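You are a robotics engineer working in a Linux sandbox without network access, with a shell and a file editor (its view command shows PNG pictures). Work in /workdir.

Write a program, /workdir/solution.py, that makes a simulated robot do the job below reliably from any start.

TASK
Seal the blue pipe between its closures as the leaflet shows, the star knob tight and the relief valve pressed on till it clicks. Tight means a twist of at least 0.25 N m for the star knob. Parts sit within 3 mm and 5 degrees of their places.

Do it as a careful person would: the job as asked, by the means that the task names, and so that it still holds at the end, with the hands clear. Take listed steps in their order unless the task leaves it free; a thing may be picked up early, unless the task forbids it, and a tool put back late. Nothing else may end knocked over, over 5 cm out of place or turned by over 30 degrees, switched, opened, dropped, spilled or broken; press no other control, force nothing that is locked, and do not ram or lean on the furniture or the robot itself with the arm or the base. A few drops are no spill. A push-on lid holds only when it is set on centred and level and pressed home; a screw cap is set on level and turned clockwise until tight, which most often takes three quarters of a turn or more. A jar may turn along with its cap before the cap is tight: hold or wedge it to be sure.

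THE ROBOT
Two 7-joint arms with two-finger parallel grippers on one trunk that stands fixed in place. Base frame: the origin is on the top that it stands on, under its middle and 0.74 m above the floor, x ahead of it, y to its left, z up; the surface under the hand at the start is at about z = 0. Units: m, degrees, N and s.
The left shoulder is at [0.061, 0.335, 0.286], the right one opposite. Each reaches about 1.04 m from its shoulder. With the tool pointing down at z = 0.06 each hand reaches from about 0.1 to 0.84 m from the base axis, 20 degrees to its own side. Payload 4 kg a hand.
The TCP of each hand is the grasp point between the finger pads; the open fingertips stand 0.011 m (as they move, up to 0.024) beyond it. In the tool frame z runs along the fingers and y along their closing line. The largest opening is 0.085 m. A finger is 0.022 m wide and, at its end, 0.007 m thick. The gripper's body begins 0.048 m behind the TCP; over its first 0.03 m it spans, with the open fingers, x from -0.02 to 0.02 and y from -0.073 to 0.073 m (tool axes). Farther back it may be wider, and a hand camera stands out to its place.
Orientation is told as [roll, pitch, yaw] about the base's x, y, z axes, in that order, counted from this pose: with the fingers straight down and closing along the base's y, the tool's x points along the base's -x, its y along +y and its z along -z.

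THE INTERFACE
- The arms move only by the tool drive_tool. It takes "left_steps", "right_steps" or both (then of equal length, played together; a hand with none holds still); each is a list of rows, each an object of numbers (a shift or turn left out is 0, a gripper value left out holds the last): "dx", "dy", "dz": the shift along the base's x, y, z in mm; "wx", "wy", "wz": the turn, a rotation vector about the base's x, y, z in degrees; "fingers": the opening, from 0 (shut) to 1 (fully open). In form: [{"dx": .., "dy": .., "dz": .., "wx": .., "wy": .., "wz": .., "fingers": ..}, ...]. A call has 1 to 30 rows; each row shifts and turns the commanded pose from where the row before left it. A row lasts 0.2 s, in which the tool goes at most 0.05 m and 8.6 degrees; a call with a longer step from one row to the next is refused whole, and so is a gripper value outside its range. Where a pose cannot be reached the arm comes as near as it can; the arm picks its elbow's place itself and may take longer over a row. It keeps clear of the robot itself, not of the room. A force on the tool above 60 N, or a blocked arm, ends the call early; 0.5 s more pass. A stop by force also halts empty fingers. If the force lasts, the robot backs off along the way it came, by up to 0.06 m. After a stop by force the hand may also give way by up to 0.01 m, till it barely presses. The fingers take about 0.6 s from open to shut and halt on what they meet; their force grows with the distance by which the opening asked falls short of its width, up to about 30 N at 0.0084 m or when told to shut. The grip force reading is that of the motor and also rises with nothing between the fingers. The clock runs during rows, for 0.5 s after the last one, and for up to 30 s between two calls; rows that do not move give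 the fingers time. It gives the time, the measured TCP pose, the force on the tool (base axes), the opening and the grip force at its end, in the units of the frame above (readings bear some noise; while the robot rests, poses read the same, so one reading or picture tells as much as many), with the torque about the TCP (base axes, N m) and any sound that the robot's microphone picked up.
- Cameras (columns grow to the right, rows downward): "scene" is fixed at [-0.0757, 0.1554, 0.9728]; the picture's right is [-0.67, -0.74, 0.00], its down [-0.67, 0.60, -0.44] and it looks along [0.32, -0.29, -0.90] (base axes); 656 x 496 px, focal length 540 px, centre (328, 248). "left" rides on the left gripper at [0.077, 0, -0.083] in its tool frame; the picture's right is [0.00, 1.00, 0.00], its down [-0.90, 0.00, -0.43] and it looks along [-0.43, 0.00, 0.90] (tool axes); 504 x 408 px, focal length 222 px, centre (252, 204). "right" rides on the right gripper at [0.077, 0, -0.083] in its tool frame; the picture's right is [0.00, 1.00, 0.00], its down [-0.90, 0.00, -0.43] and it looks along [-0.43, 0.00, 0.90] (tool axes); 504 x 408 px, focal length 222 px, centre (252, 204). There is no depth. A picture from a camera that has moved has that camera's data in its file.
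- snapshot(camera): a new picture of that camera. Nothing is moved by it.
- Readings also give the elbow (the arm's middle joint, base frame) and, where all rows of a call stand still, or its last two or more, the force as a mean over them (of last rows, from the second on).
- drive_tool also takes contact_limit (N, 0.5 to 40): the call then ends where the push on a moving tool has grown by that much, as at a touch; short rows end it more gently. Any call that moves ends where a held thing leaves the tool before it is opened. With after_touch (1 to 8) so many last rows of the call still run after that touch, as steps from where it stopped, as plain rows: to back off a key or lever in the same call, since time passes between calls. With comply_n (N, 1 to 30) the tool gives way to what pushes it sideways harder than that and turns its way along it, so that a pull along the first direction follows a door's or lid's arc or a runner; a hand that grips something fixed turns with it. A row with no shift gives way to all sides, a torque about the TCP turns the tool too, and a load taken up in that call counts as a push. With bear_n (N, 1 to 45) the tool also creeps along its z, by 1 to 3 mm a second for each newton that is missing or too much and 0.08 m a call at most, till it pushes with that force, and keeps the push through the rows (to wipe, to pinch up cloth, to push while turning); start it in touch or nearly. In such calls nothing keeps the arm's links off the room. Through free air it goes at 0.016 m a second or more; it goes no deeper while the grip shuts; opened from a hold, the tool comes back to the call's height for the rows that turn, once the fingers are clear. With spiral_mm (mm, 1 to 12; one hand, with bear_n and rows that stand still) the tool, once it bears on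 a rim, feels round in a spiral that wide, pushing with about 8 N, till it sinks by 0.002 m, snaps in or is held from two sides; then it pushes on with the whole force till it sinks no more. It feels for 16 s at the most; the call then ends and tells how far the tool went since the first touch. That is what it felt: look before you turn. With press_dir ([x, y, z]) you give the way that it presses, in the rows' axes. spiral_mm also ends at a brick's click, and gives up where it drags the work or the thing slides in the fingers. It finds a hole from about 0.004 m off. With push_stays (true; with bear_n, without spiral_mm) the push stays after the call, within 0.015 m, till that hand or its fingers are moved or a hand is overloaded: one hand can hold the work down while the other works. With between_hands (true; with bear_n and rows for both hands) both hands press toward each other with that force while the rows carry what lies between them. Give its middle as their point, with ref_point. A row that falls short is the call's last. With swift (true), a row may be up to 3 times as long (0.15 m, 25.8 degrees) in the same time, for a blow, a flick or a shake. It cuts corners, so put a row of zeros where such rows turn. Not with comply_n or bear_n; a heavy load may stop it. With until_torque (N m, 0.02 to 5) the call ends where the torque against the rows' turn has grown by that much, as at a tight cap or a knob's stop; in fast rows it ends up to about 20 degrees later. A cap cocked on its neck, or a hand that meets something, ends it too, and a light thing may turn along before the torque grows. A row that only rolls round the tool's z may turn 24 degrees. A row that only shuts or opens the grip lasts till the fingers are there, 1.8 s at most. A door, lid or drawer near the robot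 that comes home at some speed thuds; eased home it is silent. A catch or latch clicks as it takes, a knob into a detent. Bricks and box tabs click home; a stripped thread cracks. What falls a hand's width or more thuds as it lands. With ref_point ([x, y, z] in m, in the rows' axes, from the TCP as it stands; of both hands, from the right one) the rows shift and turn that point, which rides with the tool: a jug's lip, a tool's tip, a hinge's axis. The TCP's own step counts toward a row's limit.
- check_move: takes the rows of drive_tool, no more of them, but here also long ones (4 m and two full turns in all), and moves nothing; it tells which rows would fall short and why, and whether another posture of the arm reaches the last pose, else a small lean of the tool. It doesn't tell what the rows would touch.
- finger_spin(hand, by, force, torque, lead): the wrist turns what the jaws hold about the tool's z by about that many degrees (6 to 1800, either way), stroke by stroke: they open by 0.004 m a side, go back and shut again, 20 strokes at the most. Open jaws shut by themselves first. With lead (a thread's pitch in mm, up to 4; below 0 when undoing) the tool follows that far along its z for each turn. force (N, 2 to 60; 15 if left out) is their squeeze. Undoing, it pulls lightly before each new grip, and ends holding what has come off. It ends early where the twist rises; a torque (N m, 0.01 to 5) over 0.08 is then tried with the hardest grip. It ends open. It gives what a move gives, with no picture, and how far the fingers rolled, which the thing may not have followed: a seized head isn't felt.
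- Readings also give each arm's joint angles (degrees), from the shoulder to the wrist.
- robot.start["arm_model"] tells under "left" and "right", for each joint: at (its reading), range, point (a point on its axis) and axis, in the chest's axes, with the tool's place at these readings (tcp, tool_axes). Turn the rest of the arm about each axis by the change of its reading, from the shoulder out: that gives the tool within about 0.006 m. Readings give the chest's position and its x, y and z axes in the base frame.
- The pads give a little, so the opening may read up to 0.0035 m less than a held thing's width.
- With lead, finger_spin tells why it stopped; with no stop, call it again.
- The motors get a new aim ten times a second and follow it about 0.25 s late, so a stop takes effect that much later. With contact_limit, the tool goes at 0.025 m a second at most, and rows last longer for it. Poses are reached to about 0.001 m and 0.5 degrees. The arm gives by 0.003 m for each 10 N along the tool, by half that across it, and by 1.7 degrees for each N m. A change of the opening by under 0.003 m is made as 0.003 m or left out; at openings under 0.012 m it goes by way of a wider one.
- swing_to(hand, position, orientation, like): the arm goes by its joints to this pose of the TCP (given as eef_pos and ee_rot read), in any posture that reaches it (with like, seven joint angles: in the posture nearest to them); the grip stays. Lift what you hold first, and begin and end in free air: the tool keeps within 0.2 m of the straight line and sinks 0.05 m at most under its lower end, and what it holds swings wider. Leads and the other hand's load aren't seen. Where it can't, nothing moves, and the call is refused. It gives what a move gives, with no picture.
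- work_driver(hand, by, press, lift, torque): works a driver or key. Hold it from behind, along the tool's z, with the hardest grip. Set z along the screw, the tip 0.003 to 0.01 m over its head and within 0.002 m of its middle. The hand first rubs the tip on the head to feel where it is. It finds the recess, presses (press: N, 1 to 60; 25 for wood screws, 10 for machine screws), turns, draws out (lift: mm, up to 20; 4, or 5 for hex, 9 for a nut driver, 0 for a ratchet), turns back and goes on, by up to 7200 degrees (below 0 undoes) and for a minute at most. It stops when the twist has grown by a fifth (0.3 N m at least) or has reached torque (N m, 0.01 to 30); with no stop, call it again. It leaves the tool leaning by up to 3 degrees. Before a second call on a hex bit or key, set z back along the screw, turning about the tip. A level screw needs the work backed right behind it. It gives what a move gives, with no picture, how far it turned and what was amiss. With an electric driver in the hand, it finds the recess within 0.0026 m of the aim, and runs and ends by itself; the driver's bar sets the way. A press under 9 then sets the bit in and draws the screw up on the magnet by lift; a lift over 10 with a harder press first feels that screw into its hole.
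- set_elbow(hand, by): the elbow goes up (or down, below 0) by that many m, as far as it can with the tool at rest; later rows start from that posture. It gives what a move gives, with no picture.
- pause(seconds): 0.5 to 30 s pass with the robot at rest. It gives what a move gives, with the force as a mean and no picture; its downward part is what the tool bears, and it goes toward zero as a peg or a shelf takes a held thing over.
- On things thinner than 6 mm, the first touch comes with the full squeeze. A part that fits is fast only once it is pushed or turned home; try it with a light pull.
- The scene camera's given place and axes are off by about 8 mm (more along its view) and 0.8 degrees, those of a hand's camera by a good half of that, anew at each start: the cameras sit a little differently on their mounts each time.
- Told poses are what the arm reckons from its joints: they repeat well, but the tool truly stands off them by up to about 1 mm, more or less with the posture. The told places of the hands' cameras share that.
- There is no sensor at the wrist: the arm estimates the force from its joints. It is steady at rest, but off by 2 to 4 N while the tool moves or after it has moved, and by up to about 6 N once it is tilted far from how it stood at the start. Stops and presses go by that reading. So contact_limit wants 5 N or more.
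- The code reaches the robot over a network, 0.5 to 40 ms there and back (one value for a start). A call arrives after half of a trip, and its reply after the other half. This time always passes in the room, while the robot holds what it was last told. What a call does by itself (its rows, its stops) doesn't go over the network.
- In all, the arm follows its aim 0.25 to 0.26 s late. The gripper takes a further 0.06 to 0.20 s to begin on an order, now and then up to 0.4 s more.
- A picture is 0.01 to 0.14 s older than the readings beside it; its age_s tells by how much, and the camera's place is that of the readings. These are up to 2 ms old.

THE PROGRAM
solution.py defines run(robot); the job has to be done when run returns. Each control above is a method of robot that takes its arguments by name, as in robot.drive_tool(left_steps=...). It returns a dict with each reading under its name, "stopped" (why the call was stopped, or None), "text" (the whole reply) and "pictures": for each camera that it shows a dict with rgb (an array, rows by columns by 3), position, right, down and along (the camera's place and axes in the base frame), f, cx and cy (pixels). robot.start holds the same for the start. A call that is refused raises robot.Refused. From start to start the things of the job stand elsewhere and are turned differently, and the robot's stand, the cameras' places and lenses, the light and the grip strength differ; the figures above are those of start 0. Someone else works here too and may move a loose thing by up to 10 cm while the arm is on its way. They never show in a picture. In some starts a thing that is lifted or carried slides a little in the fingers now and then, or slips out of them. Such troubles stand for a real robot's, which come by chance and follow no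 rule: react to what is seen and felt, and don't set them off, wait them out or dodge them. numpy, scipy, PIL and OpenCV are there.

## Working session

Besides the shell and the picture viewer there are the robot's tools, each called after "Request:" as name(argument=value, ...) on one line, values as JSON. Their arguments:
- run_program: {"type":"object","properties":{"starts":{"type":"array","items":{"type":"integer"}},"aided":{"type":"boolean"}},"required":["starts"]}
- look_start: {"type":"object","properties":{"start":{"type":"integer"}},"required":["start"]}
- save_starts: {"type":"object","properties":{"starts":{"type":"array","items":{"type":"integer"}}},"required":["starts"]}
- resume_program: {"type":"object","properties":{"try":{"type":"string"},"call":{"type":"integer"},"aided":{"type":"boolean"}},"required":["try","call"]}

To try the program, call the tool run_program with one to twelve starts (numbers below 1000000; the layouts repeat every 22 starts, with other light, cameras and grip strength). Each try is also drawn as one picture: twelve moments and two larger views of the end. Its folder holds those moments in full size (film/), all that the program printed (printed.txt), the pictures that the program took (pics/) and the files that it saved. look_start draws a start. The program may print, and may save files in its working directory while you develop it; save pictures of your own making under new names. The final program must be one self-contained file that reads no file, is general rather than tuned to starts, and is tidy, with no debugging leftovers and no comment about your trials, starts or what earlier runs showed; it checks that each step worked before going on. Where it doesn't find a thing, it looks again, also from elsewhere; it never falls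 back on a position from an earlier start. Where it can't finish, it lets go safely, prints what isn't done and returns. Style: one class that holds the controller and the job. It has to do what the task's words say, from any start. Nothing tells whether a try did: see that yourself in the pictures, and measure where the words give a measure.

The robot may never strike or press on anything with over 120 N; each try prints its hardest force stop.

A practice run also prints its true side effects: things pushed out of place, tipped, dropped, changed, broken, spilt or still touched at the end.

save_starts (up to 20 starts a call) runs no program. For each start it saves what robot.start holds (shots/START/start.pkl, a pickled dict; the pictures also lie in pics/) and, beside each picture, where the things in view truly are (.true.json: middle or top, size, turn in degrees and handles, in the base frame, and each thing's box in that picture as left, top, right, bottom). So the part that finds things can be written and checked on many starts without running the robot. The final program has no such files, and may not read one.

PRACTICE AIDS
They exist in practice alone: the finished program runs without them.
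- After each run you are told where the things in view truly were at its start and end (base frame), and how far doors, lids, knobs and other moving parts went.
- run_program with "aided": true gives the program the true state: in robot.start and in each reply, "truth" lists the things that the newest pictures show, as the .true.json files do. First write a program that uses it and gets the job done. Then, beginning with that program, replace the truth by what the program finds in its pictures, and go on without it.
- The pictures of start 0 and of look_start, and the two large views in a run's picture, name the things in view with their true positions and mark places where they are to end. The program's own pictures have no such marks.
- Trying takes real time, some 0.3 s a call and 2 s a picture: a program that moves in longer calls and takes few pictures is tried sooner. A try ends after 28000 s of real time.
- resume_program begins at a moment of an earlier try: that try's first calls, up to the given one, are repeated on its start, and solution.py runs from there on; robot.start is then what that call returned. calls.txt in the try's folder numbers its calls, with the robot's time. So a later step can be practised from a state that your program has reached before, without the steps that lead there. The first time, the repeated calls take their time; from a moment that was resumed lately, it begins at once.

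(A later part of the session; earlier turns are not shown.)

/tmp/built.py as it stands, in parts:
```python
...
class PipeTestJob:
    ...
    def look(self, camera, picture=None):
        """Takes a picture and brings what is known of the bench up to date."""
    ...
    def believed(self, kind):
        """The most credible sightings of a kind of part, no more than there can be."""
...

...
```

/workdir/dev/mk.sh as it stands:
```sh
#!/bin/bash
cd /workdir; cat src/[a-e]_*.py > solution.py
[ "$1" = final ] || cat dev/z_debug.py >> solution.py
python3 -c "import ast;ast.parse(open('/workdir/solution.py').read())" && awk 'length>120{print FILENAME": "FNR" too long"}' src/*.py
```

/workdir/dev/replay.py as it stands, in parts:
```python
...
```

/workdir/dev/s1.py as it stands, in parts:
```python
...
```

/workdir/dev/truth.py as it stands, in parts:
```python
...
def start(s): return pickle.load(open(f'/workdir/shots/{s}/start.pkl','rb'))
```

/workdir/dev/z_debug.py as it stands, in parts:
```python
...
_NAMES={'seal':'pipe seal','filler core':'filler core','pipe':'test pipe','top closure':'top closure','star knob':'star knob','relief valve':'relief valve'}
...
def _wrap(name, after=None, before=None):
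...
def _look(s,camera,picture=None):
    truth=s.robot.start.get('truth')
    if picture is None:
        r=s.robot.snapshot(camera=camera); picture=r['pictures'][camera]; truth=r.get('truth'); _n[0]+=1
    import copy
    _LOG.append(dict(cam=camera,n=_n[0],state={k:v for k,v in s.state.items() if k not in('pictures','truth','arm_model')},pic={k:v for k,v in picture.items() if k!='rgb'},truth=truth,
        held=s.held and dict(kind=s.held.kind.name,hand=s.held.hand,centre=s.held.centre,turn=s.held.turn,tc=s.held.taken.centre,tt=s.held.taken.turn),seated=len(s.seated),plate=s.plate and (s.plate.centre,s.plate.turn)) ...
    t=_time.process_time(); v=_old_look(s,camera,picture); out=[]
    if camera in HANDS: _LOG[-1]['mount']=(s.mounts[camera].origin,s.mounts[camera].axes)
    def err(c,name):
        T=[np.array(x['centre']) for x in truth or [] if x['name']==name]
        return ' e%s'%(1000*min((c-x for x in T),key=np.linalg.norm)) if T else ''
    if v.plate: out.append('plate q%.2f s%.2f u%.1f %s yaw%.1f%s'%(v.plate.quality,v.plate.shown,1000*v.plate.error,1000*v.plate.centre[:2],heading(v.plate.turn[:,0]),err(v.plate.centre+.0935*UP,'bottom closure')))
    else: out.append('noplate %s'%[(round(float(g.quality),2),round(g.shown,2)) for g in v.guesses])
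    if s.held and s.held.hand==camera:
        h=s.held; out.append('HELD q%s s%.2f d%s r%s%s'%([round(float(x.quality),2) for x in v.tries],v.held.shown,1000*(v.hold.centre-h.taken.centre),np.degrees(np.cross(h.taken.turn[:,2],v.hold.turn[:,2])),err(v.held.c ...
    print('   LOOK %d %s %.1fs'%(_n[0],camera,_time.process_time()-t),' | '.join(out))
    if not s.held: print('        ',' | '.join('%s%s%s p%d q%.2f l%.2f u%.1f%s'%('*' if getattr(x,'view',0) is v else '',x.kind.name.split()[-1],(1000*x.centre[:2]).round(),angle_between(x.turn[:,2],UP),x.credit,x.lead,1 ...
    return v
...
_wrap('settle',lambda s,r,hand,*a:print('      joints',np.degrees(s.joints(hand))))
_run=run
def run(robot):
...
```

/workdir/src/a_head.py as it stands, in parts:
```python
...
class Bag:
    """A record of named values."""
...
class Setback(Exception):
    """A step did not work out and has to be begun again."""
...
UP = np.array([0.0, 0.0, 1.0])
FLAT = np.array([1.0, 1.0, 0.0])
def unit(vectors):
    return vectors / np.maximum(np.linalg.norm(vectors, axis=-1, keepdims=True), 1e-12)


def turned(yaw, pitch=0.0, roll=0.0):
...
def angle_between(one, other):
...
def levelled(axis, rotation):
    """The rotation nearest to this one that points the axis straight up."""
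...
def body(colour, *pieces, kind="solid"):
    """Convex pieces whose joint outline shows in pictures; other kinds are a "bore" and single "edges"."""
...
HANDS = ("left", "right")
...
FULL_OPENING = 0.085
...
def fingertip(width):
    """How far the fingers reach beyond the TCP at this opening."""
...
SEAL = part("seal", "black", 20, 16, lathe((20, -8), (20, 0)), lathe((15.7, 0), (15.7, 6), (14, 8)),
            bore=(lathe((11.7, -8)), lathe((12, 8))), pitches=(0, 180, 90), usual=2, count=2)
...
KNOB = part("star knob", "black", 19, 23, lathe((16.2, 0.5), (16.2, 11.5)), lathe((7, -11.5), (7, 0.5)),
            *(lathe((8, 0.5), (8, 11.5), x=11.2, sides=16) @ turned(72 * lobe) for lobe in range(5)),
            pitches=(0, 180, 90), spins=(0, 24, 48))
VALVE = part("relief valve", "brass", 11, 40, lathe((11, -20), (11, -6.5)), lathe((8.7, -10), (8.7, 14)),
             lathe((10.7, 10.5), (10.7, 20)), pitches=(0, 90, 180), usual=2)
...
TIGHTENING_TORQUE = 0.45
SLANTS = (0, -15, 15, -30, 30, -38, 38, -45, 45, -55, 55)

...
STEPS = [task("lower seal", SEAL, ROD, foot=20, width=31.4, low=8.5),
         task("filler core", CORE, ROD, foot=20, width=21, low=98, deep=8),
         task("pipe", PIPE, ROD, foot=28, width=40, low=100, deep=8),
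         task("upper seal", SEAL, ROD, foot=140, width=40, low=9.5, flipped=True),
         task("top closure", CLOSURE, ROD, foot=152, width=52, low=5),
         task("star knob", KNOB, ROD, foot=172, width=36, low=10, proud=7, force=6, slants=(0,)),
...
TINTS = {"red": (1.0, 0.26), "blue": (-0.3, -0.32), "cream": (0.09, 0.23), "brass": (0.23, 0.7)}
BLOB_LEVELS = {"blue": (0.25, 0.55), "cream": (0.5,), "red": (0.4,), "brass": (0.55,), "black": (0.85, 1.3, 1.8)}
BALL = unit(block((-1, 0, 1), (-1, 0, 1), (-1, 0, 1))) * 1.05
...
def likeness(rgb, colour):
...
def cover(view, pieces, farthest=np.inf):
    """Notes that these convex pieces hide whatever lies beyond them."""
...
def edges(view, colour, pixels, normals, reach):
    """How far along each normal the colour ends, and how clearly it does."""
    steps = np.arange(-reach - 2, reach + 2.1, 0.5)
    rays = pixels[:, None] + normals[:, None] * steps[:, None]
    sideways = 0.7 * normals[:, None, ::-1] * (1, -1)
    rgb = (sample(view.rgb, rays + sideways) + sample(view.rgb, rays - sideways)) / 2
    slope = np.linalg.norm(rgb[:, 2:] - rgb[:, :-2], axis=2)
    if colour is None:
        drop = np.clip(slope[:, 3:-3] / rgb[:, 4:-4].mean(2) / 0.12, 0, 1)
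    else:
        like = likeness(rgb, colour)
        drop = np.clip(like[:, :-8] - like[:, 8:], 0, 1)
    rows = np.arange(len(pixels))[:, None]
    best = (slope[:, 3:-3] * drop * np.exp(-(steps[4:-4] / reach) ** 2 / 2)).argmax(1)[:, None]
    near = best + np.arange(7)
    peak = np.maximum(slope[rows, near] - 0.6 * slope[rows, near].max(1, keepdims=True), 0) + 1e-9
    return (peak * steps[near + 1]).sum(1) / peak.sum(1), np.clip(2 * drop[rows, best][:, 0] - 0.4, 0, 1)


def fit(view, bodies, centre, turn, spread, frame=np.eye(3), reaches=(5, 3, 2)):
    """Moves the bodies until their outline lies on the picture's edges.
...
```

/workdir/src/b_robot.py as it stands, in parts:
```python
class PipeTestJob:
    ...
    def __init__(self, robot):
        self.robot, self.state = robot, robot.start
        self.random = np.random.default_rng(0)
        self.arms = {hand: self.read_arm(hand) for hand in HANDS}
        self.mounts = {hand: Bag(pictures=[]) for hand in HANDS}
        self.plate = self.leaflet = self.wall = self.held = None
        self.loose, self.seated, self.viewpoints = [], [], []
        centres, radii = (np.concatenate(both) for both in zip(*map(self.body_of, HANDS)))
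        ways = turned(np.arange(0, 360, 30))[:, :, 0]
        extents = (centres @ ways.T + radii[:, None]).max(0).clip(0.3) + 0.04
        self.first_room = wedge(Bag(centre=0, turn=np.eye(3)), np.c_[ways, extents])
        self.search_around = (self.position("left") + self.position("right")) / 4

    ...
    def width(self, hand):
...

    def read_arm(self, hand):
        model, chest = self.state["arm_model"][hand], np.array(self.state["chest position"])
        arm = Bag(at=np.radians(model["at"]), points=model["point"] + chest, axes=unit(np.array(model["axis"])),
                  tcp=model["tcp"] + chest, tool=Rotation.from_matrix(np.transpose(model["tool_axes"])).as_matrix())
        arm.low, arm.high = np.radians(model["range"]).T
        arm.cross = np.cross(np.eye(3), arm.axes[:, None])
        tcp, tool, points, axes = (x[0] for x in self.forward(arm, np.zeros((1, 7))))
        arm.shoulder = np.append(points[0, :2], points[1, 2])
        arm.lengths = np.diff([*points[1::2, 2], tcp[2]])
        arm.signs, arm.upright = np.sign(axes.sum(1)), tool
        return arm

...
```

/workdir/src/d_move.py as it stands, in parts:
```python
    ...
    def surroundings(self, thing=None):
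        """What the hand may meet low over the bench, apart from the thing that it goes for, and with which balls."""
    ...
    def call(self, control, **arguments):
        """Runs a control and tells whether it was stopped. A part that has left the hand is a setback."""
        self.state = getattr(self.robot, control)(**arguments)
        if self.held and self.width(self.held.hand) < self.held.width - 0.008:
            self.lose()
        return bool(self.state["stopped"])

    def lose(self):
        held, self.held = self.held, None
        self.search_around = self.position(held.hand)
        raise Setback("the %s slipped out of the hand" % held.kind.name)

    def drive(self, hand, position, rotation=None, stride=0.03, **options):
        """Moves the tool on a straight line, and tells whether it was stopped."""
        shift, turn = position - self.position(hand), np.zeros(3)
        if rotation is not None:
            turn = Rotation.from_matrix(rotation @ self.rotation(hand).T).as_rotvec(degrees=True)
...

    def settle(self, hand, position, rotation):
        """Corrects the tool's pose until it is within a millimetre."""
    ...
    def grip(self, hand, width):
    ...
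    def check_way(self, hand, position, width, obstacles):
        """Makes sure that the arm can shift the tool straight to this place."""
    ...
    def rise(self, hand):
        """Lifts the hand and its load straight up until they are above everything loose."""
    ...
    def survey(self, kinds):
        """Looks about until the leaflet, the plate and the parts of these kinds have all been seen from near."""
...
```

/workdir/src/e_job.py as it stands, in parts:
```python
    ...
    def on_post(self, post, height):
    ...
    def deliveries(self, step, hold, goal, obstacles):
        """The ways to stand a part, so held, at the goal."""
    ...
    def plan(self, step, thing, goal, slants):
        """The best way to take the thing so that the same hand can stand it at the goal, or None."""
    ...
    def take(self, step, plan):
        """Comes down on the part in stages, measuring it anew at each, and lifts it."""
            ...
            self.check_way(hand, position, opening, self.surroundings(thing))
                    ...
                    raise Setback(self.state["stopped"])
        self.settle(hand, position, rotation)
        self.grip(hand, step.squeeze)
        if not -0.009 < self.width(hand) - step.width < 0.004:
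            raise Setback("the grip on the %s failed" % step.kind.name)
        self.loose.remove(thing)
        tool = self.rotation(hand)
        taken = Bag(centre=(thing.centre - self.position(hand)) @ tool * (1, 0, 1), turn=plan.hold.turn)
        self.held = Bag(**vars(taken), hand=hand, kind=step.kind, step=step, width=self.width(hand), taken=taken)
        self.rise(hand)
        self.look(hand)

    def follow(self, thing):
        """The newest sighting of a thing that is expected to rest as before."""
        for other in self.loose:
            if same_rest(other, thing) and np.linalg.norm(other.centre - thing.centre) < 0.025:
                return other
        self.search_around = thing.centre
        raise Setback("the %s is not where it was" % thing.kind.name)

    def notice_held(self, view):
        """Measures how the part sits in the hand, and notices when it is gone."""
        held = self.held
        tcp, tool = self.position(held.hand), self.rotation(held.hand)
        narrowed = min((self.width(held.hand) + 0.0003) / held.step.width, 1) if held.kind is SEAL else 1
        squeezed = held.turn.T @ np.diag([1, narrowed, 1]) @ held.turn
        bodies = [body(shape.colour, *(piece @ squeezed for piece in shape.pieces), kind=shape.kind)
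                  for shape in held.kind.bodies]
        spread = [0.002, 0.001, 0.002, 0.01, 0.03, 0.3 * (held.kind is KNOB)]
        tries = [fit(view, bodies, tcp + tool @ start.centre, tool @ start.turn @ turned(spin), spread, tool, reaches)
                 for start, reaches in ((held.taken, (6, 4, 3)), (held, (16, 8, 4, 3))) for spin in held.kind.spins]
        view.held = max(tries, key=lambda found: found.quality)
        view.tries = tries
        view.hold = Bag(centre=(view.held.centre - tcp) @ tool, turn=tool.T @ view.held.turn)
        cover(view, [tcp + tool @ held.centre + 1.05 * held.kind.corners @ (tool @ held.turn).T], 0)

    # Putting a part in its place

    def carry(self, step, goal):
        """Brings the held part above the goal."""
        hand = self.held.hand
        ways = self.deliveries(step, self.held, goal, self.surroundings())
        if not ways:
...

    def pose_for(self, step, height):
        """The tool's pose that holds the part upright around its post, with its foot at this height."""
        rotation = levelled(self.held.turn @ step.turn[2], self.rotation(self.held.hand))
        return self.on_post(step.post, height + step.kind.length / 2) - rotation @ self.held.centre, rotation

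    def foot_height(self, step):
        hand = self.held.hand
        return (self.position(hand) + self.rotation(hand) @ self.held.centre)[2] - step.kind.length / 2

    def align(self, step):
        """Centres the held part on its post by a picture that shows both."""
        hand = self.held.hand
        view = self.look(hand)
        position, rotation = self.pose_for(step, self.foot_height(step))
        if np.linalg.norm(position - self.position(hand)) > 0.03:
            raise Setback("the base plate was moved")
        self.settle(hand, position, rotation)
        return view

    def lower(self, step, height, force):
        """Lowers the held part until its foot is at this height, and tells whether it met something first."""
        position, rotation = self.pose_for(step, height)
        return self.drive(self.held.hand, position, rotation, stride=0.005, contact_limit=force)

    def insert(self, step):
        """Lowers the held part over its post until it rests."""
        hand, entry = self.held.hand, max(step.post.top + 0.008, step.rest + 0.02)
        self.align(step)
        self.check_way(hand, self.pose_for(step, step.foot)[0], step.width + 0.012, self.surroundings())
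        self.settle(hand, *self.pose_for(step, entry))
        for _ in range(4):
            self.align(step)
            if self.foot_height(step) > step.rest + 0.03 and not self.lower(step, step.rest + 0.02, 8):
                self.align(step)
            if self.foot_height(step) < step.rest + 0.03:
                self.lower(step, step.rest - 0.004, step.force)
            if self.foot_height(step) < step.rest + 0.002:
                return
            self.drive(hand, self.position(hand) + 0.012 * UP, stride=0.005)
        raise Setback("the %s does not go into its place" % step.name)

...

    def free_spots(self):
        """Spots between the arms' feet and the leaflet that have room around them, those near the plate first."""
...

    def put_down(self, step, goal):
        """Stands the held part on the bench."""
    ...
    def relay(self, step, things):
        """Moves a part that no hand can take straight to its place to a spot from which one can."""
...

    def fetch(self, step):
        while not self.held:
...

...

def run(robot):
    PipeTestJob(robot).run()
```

View /workdir/pics/t.png

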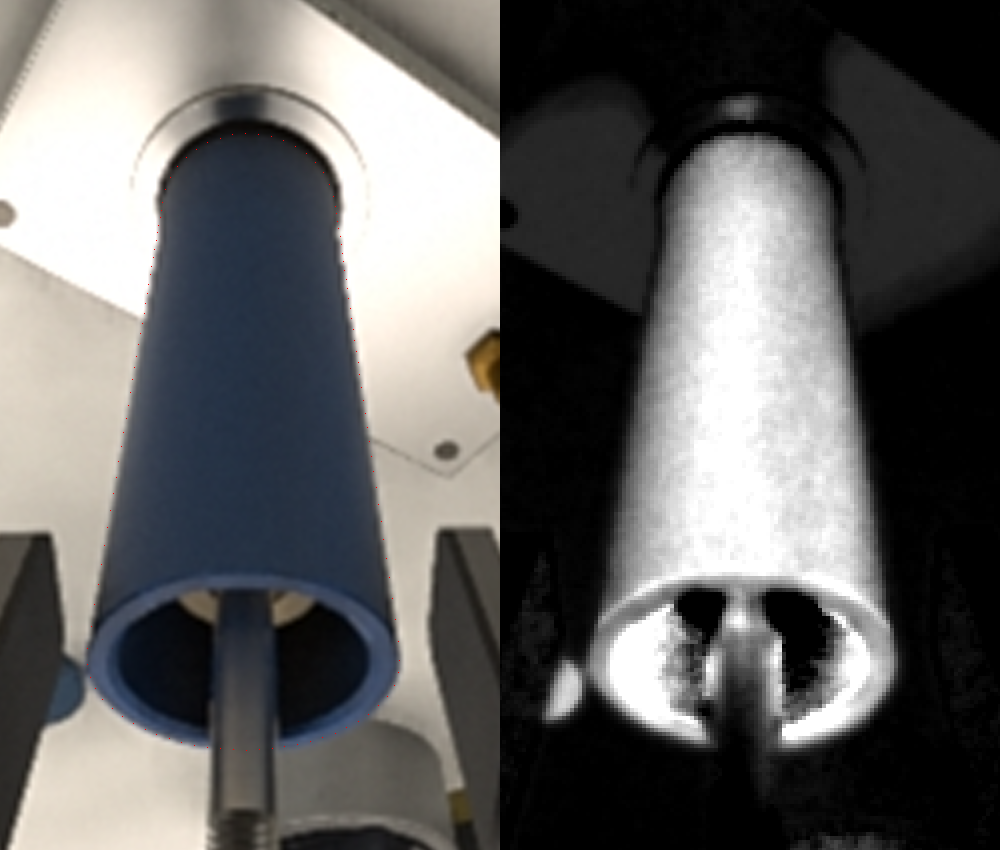

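```bash
cd /workdir; python3 - <<'E'
import re
p='src/a_head.py'; s=open(p).read()
s=s.replace('''        like = likeness(rgb, colour)
        drop = np.clip(like[:, :-8] - like[:, 8:], 0, 1)
''','''        like = np.array([likeness(rgb, shade) for shade in RIM_SHADES.get(colour, [colour])])
        drop = np.clip(like[..., :-8] - like[..., 8:], 0, 1).max(0)
''')
s=s.replace('''BLOB_LEVELS =''','''RIM_SHADES = {"blue": ("blue", "dark")}
BLOB_LEVELS =''')
s=s.replace('''SLANTS = (0,''','''FEELERS = np.vstack([np.zeros((2, 3)), 0.0017 * turned([0, 180, 60, 240, 120, 300])[:, :, 0]])
SLANTS = (0,''')
open(p,'w').write(s)

p='src/b_robot.py'; s=open(p).read()
s=s.replace("self.plate = self.leaflet = self.wall = self.held = None","self.plate = self.leaflet = self.wall = self.held = self.hold = None")
s=s.replace('''    def read_arm(self''','''    def grip_force(self, hand):
        return self.state[hand + "_grip_force"]

    def read_arm(self''')
open(p,'w').write(s)

p='src/d_move.py'; s=open(p).read()
a=s.index('        if self.held and self.width(self.held.hand) < self.held.width - 0.008:'); b=s.index('    def drive(self')
s=s[:a]+'''        held = self.held
        if held and (self.width(held.hand) < held.width - 0.008 or self.grip_force(held.hand) < 0.25 * held.force):
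            self.held, self.search_around = None, self.position(held.hand)
            raise Setback("the %s slipped out of the hand" % held.kind.name)
        return bool(self.state["stopped"])

'''+s[b:]
open(p,'w').write(s)

p='src/e_job.py'; s=open(p).read()
a=s.index('        self.settle(hand, position, rotation)\n        self.grip(hand, step.squeeze)'); b=s.index('    def follow(self')
s=s[:a]+'''        self.settle(hand, position, rotation)
        self.close_on(step, plan.hold, thing.centre)
        self.loose.remove(thing)
        self.rise(hand)
        self.look(hand)

    def close_on(self, step, hold, centre):
        """Shuts the hand on the part whose middle is at this place."""
        hand = hold.hand
        self.grip(hand, step.squeeze)
        if not -0.009 < self.width(hand) - step.width < 0.004:
            self.grip(hand, step.width + 0.018)
            raise Setback("the grip on the %s failed" % step.kind.name)
        self.held = self.hold = Bag(centre=(centre - self.position(hand)) @ self.rotation(hand) * (1, 0, 1),
                                    turn=hold.turn, hand=hand, kind=step.kind, step=step, width=self.width(hand),
                                    force=self.grip_force(hand), aside=0, setbacks=0)

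'''+s[b:]
a=s.index('    def notice_held(self'); b=s.index('    # Putting a part in its place')
s=s[:a]+'''    def notice_held(self, view):
        """Measures how the part sits in the hand. Only a clear change is believed."""
        held = self.held
        tcp, tool = self.position(held.hand), self.rotation(held.hand)
        narrowed = min((self.width(held.hand) + 0.0003) / held.step.width, 1) if held.kind is SEAL else 1
        squeezed = held.turn.T @ np.diag([1, narrowed, 1]) @ held.turn
        bodies = [body(shape.colour, *(piece @ squeezed for piece in shape.pieces), kind=shape.kind)
                  for shape in held.kind.bodies]
        spread = [0.002, 0.001, 0.002, 0.01, 0.03, 0.3 * (held.kind is KNOB)]
        slides = [(0, (6, 4, 3))] + [(shift * held.turn[:, 2], (16, 8, 4, 3)) for shift in (0, -0.008, 0.008)]
        tries = [max((fit(view, bodies, tcp + tool @ (held.centre + slide), tool @ held.turn @ turned(spin), spread,
                          tool, reaches) for spin in held.kind.spins), key=lambda found: found.quality)
                 for slide, reaches in slides]
        found = max(tries, key=lambda found: found.quality + 0.06 * (found is tries[0]))
        centre, turn = (found.centre - tcp) @ tool, tool.T @ found.turn
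        view.held, view.tries, view.hold = found, tries, Bag(centre=centre, turn=turn, old=Bag(**vars(held)))
        if found.quality > 0.4 and (np.linalg.norm(centre - held.centre) > 0.0022
                                    or angle_between(turn[:, 2], held.turn[:, 2]) > 2):
            held.centre, held.turn = centre, turn
        cover(view, [tcp + tool @ held.centre + 1.05 * held.kind.corners @ (tool @ held.turn).T], 0)

'''+s[b:]
a=s.index('    def pose_for(self'); b=s.index('    def free_spots(self')
s=s[:a]+'''    def pose_for(self, step, height):
        """The tool's pose that holds the part upright around its post, with its foot at this height."""
        hold = self.hold
        rotation = levelled(hold.turn @ step.turn[2], self.rotation(hold.hand))
        return self.on_post(step.post, height + step.kind.length / 2) + hold.aside - rotation @ hold.centre, rotation

    def foot_height(self, step):
        hand = self.hold.hand
        return (self.position(hand) + self.rotation(hand) @ self.hold.centre)[2] - step.kind.length / 2

    def align(self, step):
        """Centres the held part on its post by a picture that shows both."""
        hand = self.hold.hand
        self.look(hand)
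        position, rotation = self.pose_for(step, self.foot_height(step))
        if np.linalg.norm(position - self.position(hand)) > 0.03:
            raise Setback("the base plate was moved")
        self.settle(hand, position, rotation)

    def lower(self, step, height, force):
        """Lowers the held part until its foot is at this height, and tells whether it met something first."""
        return self.drive(self.hold.hand, *self.pose_for(step, height), stride=0.005, contact_limit=force)

    def insert(self, step):
        """Lowers the held part over its post until it rests, feeling around where it catches."""
        hand, entry = self.held.hand, max(step.post.top + 0.008, step.rest + 0.02)
        self.align(step)
        self.check_way(hand, self.pose_for(step, step.foot)[0], step.width + 0.012, self.surroundings())
        if self.foot_height(step) > entry:
            self.settle(hand, *self.pose_for(step, entry))
        for aside in FEELERS:
            self.held.aside = aside
            self.align(step)
            if self.foot_height(step) > step.rest + 0.03 and not self.lower(step, step.rest + 0.02, 8):
                self.align(step)
            if self.foot_height(step) < step.rest + 0.03:
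                self.lower(step, step.rest - 0.004, step.force)
            if self.foot_height(step) < step.rest + 0.0025:
                return
            self.drive(hand, self.position(hand) + 0.012 * UP, stride=0.005)
        raise Setback("the %s does not go into its place" % step.name)

    def release(self, step):
        self.held, self.hold.aside = None, 0
        self.grip(self.hold.hand, step.width + 0.012)

    def inspect(self, step):
        """The height at which a picture shows the part's foot on its post. A part that is not there is a setback."""
        view, place = self.look(self.hold.hand), self.place(step)
        spread = [0.0007, 0.0007, 0.005, 0.02, 0.02, 0.3 * (step.kind is KNOB)]
        tries = [fit(view, step.kind.bodies, place.centre + lift * UP, place.turn @ turned(spin), spread)
                 for lift in (0, 0.008, 0.016, 0.024) for spin in step.kind.spins]
        found = max(tries, key=lambda found: found.quality * found.shown ** 0.5)
        view.seat = found
        if found.quality < 0.3:
            self.seated.remove(step)
            raise Setback("the %s is not on its post" % step.name)
        return found.centre[2] - step.kind.length / 2

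    def reach_for(self, step, height):
        """Brings the open hand around a part that sits on its post with its foot at this height."""
        hand, (position, rotation) = self.hold.hand, self.pose_for(step, height)
        self.check_way(hand, position, step.width + 0.012, self.surroundings())
        if self.drive(hand, position, rotation, stride=0.005, contact_limit=8):
            raise Setback("the hand does not get to the %s" % step.name)
        self.settle(hand, position, rotation)

    def take_back(self, step, height):
        """Grips a part again that does not sit right on its post."""
        self.reach_for(step, height)
        self.close_on(step, self.hold, self.on_post(step.post, height + step.kind.length / 2))
        self.seated.remove(step)
        raise Setback("the %s does not sit right" % step.name)

    def seat(self, step):
        """Puts the held part on its post and sees whether it rests there, even if it slipped on the way down."""
        try:
            self.insert(step)
        except Setback as setback:
            if self.held:
                raise
            print(setback)
        self.release(step)
        self.seated.append(step)
        height = self.inspect(step)
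        if height > step.rest + 0.0045:
            self.take_back(step, height)

    def tighten(self, step):
        """Turns the knob down until the twist has risen twice running."""
        hand, rises = self.hold.hand, 0
        if self.foot_height(step) > step.rest + 0.003:
            self.reach_for(step, self.inspect(step))
        for _ in range(8):
            self.call("finger_spin", hand=hand, by=720, lead=1.25, torque=TIGHTENING_TORQUE)
            rises = rises + 1 if "twist" in (self.state["stopped"] or "") else 0
            if rises == 2:
                break
        height = self.inspect(step)
        if height > step.foot + 0.003:
            self.call("finger_spin", hand=hand, by=-1800, lead=-1.25)
            self.grip(hand, step.width + 0.012)
            self.take_back(step, self.inspect(step))
        if rises < 2:
            raise Setback("the star knob does not get tight")

    def press_on(self, step):
        """Presses on the valve's cap with the shut fingers, harder and harder until it clicks."""
        hand, rotation = self.hold.hand, self.rotation(self.hold.hand)
        lean = np.clip(-rotation[2, 0] / 0.2, -1, 1)
        tip = rotation @ (0.007 * lean, 0, fingertip(0) - 0.001)
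        home = self.on_post(step.post, step.foot + step.kind.length) - tip
        self.drive(hand, self.position(hand) * FLAT + (home[2] + 0.035) * UP)
        self.grip(hand, 0)
        self.check_way(hand, home, 0, self.surroundings())
        self.settle(hand, home + 0.016 * UP, rotation)
        for force in (22, 30, 40):
            self.drive(hand, home - 0.0005 * force * UP, rotation, stride=0.004, contact_limit=force)
            clicked = any(sound in self.state["text"] for sound in ("snap", "click"))
            if clicked:
                break
        self.drive(hand, home + 0.03 * UP, rotation)
        self.grip(hand, FULL_OPENING)
        if self.inspect(step) > step.foot + (0.0045 if clicked else 0.002):
            raise Setback("the relief valve does not go home")

    # Putting a part aside

'''+s[b:]
a=s.index('    def fetch(self'); b=s.index('def run(robot):')
s=s[:a]+'''    def put_aside(self):
        """Gets rid of the held part without dropping it."""
        step, hand = self.held.step, self.held.hand
        for spot in self.free_spots():
            if self.deliveries(step, self.held, spot + step.kind.length / 2 * UP, self.surroundings()):
                self.put_down(step, spot + step.kind.length / 2 * UP)
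                return
        self.drive(hand, self.position(hand) - self.foot_height(step) * UP, contact_limit=6)
        self.release(step)
        self.rise(hand)

    # The job

    def fetch(self, step):
        """Finds the step's part and takes it, by way of another spot if need be."""
        self.survey([step.kind])
        things = self.believed(step.kind)
        if not (things and self.plate and self.leaflet):
            raise Setback("the %s, the base plate or the leaflet is not to be found" % step.name)
        plans = [self.plan(step, thing, self.place(step).centre, step.slants) for thing in things]
        if any(plans):
            self.take(step, min(filter(None, plans), key=lambda plan: plan.cost))
        else:
            self.relay(step, things)

    def assemble(self, step):
        """Does whatever is left to do of a step."""
        for _ in range(3):
            if not self.held and step not in self.seated:
                self.fetch(step)
        if self.held:
            self.carry(step, self.place(step).centre)
            self.seat(step)
        if step not in self.seated:
            raise Setback("no hand can take the %s to its place" % step.name)
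        if step.kind is KNOB:
            self.tighten(step)
        if step.kind is VALVE:
            self.press_on(step)
        self.rise(self.hold.hand)

    def recover(self, giving_up=False):
        """Frees the empty hands and lifts both. A part that has twice given trouble is put down to be taken anew."""
        for hand in HANDS:
            if not self.held or self.held.hand != hand:
                self.grip(hand, max(self.width(hand), 0.055))
            self.rise(hand)
        self.look("scene")
        if self.held:
            self.held.setbacks += 1
            if giving_up or self.held.setbacks > 1:
                self.put_aside()

    def attempt(self, action, *arguments):
        """Tells whether the action got through."""
        try:
            action(*arguments)
        except (Setback, self.robot.Refused) as setback:
            print("Setback:", setback)
            return False
        return True

    def withdraw(self):
        """Takes the hand that worked last well clear of the rig."""
        hand = self.hold.hand
        self.check_way(hand, self.position(hand) + 0.08 * UP, self.width(hand), [])
        self.drive(hand, self.position(hand) + 0.08 * UP)

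    def run(self):
        for camera in ("scene", *HANDS):
            self.look(camera, self.robot.start["pictures"][camera])
        for hand in HANDS:
            self.attempt(self.rise, hand)
        self.attempt(self.survey, [step.kind for step in STEPS])
        left, failures = list(STEPS), 0
        while left and failures < 8:
            if self.attempt(self.assemble, left[0]):
                left, failures = left[1:], 0
            else:
                failures += 1
                self.attempt(self.recover)
        if left:
            self.attempt(self.recover, True)
            print("Not done:", ", ".join(step.name for step in left))
        else:
            self.attempt(self.withdraw)
            print("The pipe is sealed, the star knob is tight and the relief valve is on.")


'''+s[b:]
open(p,'w').write(s)

p='dev/z_debug.py'; s=open(p).read()
s=s.replace("tc=s.held.taken.centre,tt=s.held.taken.turn)","tc=s.held.centre,tt=s.held.turn)")
s=s.replace("1000*(v.hold.centre-h.taken.centre),np.degrees(np.cross(h.taken.turn[:,2],v.hold.turn[:,2])),err(v.held.centre,_NAMES[h.kind.name])))",
 "1000*(v.hold.centre-v.hold.old.centre),np.degrees(np.cross(v.hold.old.turn[:,2],v.hold.turn[:,2])),err(v.held.centre,_NAMES[h.kind.name]))+(' ADOPT' if h.centre is v.hold.centre else '')+' now'+err(s.position(camera)+s.rotation(camera)@h.centre,_NAMES[h.kind.name]))")
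s=s.replace("_run=run","""_wrap('inspect',lambda s,r,step:print('      SEAT %s foot %.1f (rest %.1f, home %.1f) q%.2f s%.2f'%(step.name,1000*r,1000*step.rest,1000*step.foot,_V[0].seat.quality,_V[0].seat.shown)))
_run=run""")
s=s.replace("_n=[0]","_n=[0]; _V=[0]").replace("    return v\n","    _V[0]=v\n    return v\n")
open(p,'w').write(s)
E
dev/mk.sh; cd dev; python3 s1.py 018 | head -12; grep -n "taken" ../src/*.py replay.py
```

```text
13 lower seal
    q0.57 s1.00 [-0.1  0.2 -0.6] 0.4
    q0.31 s1.00 [-0.1 -0.2  8.1] 0.0
    q0.13 s0.89 [ 0.  -0.  18.7] 0.1
22 filler core
    q0.60 s1.00 [-0.1 -0.9  2. ] 1.4
    q0.61 s1.00 [-0.  -0.7  2.4] 1.7
    q0.52 s1.00 [ 0.3 -0.5 16.9] 1.4
31 pipe
    q0.68 s1.00 [ 0.7 -0.3 -1.2] 2.7
    q0.61 s1.00 [ 0.4 -0.2 -6.6] 0.8
    q0.55 s1.00 [-0.   0.2 17. ] 0.1
../src/a_head.py:218:    Each is the part's pose in the tool frame and the tool's rotations at which it can be taken so.
../src/e_job.py:343:        """Frees the empty hands and lifts both. A part that has twice given trouble is put down to be taken anew."""
replay.py:10:        job.held=h and Bag(hand=h['hand'],centre=h['centre'],turn=h['turn'],taken=Bag(centre=h['tc'],turn=h['tt']),step=g['STEPS'][e['seated']],kind=g['STEPS'][e['seated']].kind,width=job.width(h['hand']))
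```

```bash
cd /workdir; python3 - <<'E'
p='src/a_head.py'; s=open(p).read()
s=s.replace('''        like = np.array([likeness(rgb, shade) for shade in RIM_SHADES.get(colour, [colour])])
        drop = np.clip(like[..., :-8] - like[..., 8:], 0, 1).max(0)
''','''        like = likeness(rgb, colour)
        if colour == "blue":  # Its sheen leaves little colour at the pipe's dark rim.
            like = np.clip(likeness(rgb, "dark"), like, np.minimum(5 * like, 1))
        drop = np.clip(like[:, :-8] - like[:, 8:], 0, 1)
''')
s=s.replace('''RIM_SHADES = {"blue": ("blue", "dark")}
''','')
open(p,'w').write(s)
E
dev/mk.sh; cd dev; python3 s1.py 018 | sed -n 9,12p; cat off.py; cat h1.py
```

```text
31 pipe
    q0.71 s1.00 [ 0.2 -0.  -0.9] 0.7
    q0.74 s1.00 [ 0.2 -0.  -0.8] 0.5
    q0.57 s1.00 [-0.   0.1 17.7] 0.1
import sys,pickle,glob,numpy as np,cv2,time
sys.path.insert(0,'/workdir/dev')
from data import RUNS,load
def build(*names):
    g={}; src=''.join(open('/workdir/src/%s.py'%n).read() for n in names); open('/tmp/built.py','w').write(src); exec(compile(src,'/tmp/built.py','exec'),g); return g
class Fake:
    class Refused(Exception): pass
    def __init__(s,start): s.start=start
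np.set_printoptions(precision=2,suppress=True,linewidth=200)
NAMES={'seal':'pipe seal','filler core':'filler core','pipe':'test pipe','top closure':'top closure','star knob':'star knob','relief valve':'relief valve'}
from off import *
globals().update(build('a_head','b_robot','c_see','d_move','e_job'))
L=pickle.load(open(sys.argv[1]+'/log.pkl','rb'))
for e in L['log']:
    if e['held']:
        h=e['held']; st=e['state']; tcp=np.array(st[h['hand']+'_eef_pos']); r=st[h['hand']+'_ee_rot']; R=pointing(r[2],r[1],r[0])
        t=min(e['truth'],key=lambda t:np.linalg.norm(t['centre']-tcp))
        print(e['n'],r,st[h['hand']+'_grip_width'],1000*((t['centre']-tcp)@R-h['tc']),{k:v for k,v in t.items() if k not in('centre',)})
```

```bash
cd /workdir; python3 - <<'E'
p='src/e_job.py'; s=open(p).read()
s=s.replace('''        found = max(tries, key=lambda found: found.quality * found.shown ** 0.5)
        view.seat''','''        found = max(tries, key=lambda found: found.quality * found.shown ** 0.5 - 3 * abs(found.centre - place.centre)[2])
        view.seat''')
s=s.replace('''        found = max(tries, key=lambda found: found.quality * found.shown ** 0.5 - 3 * abs(found.centre - place.centre)[2])
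''','''        found = max(tries, key=lambda found: found.quality - 3 * abs(found.centre[2] - place.centre[2]))
''')
open(p,'w').write(s)
E
dev/mk.sh
```

```text
(no output)
```

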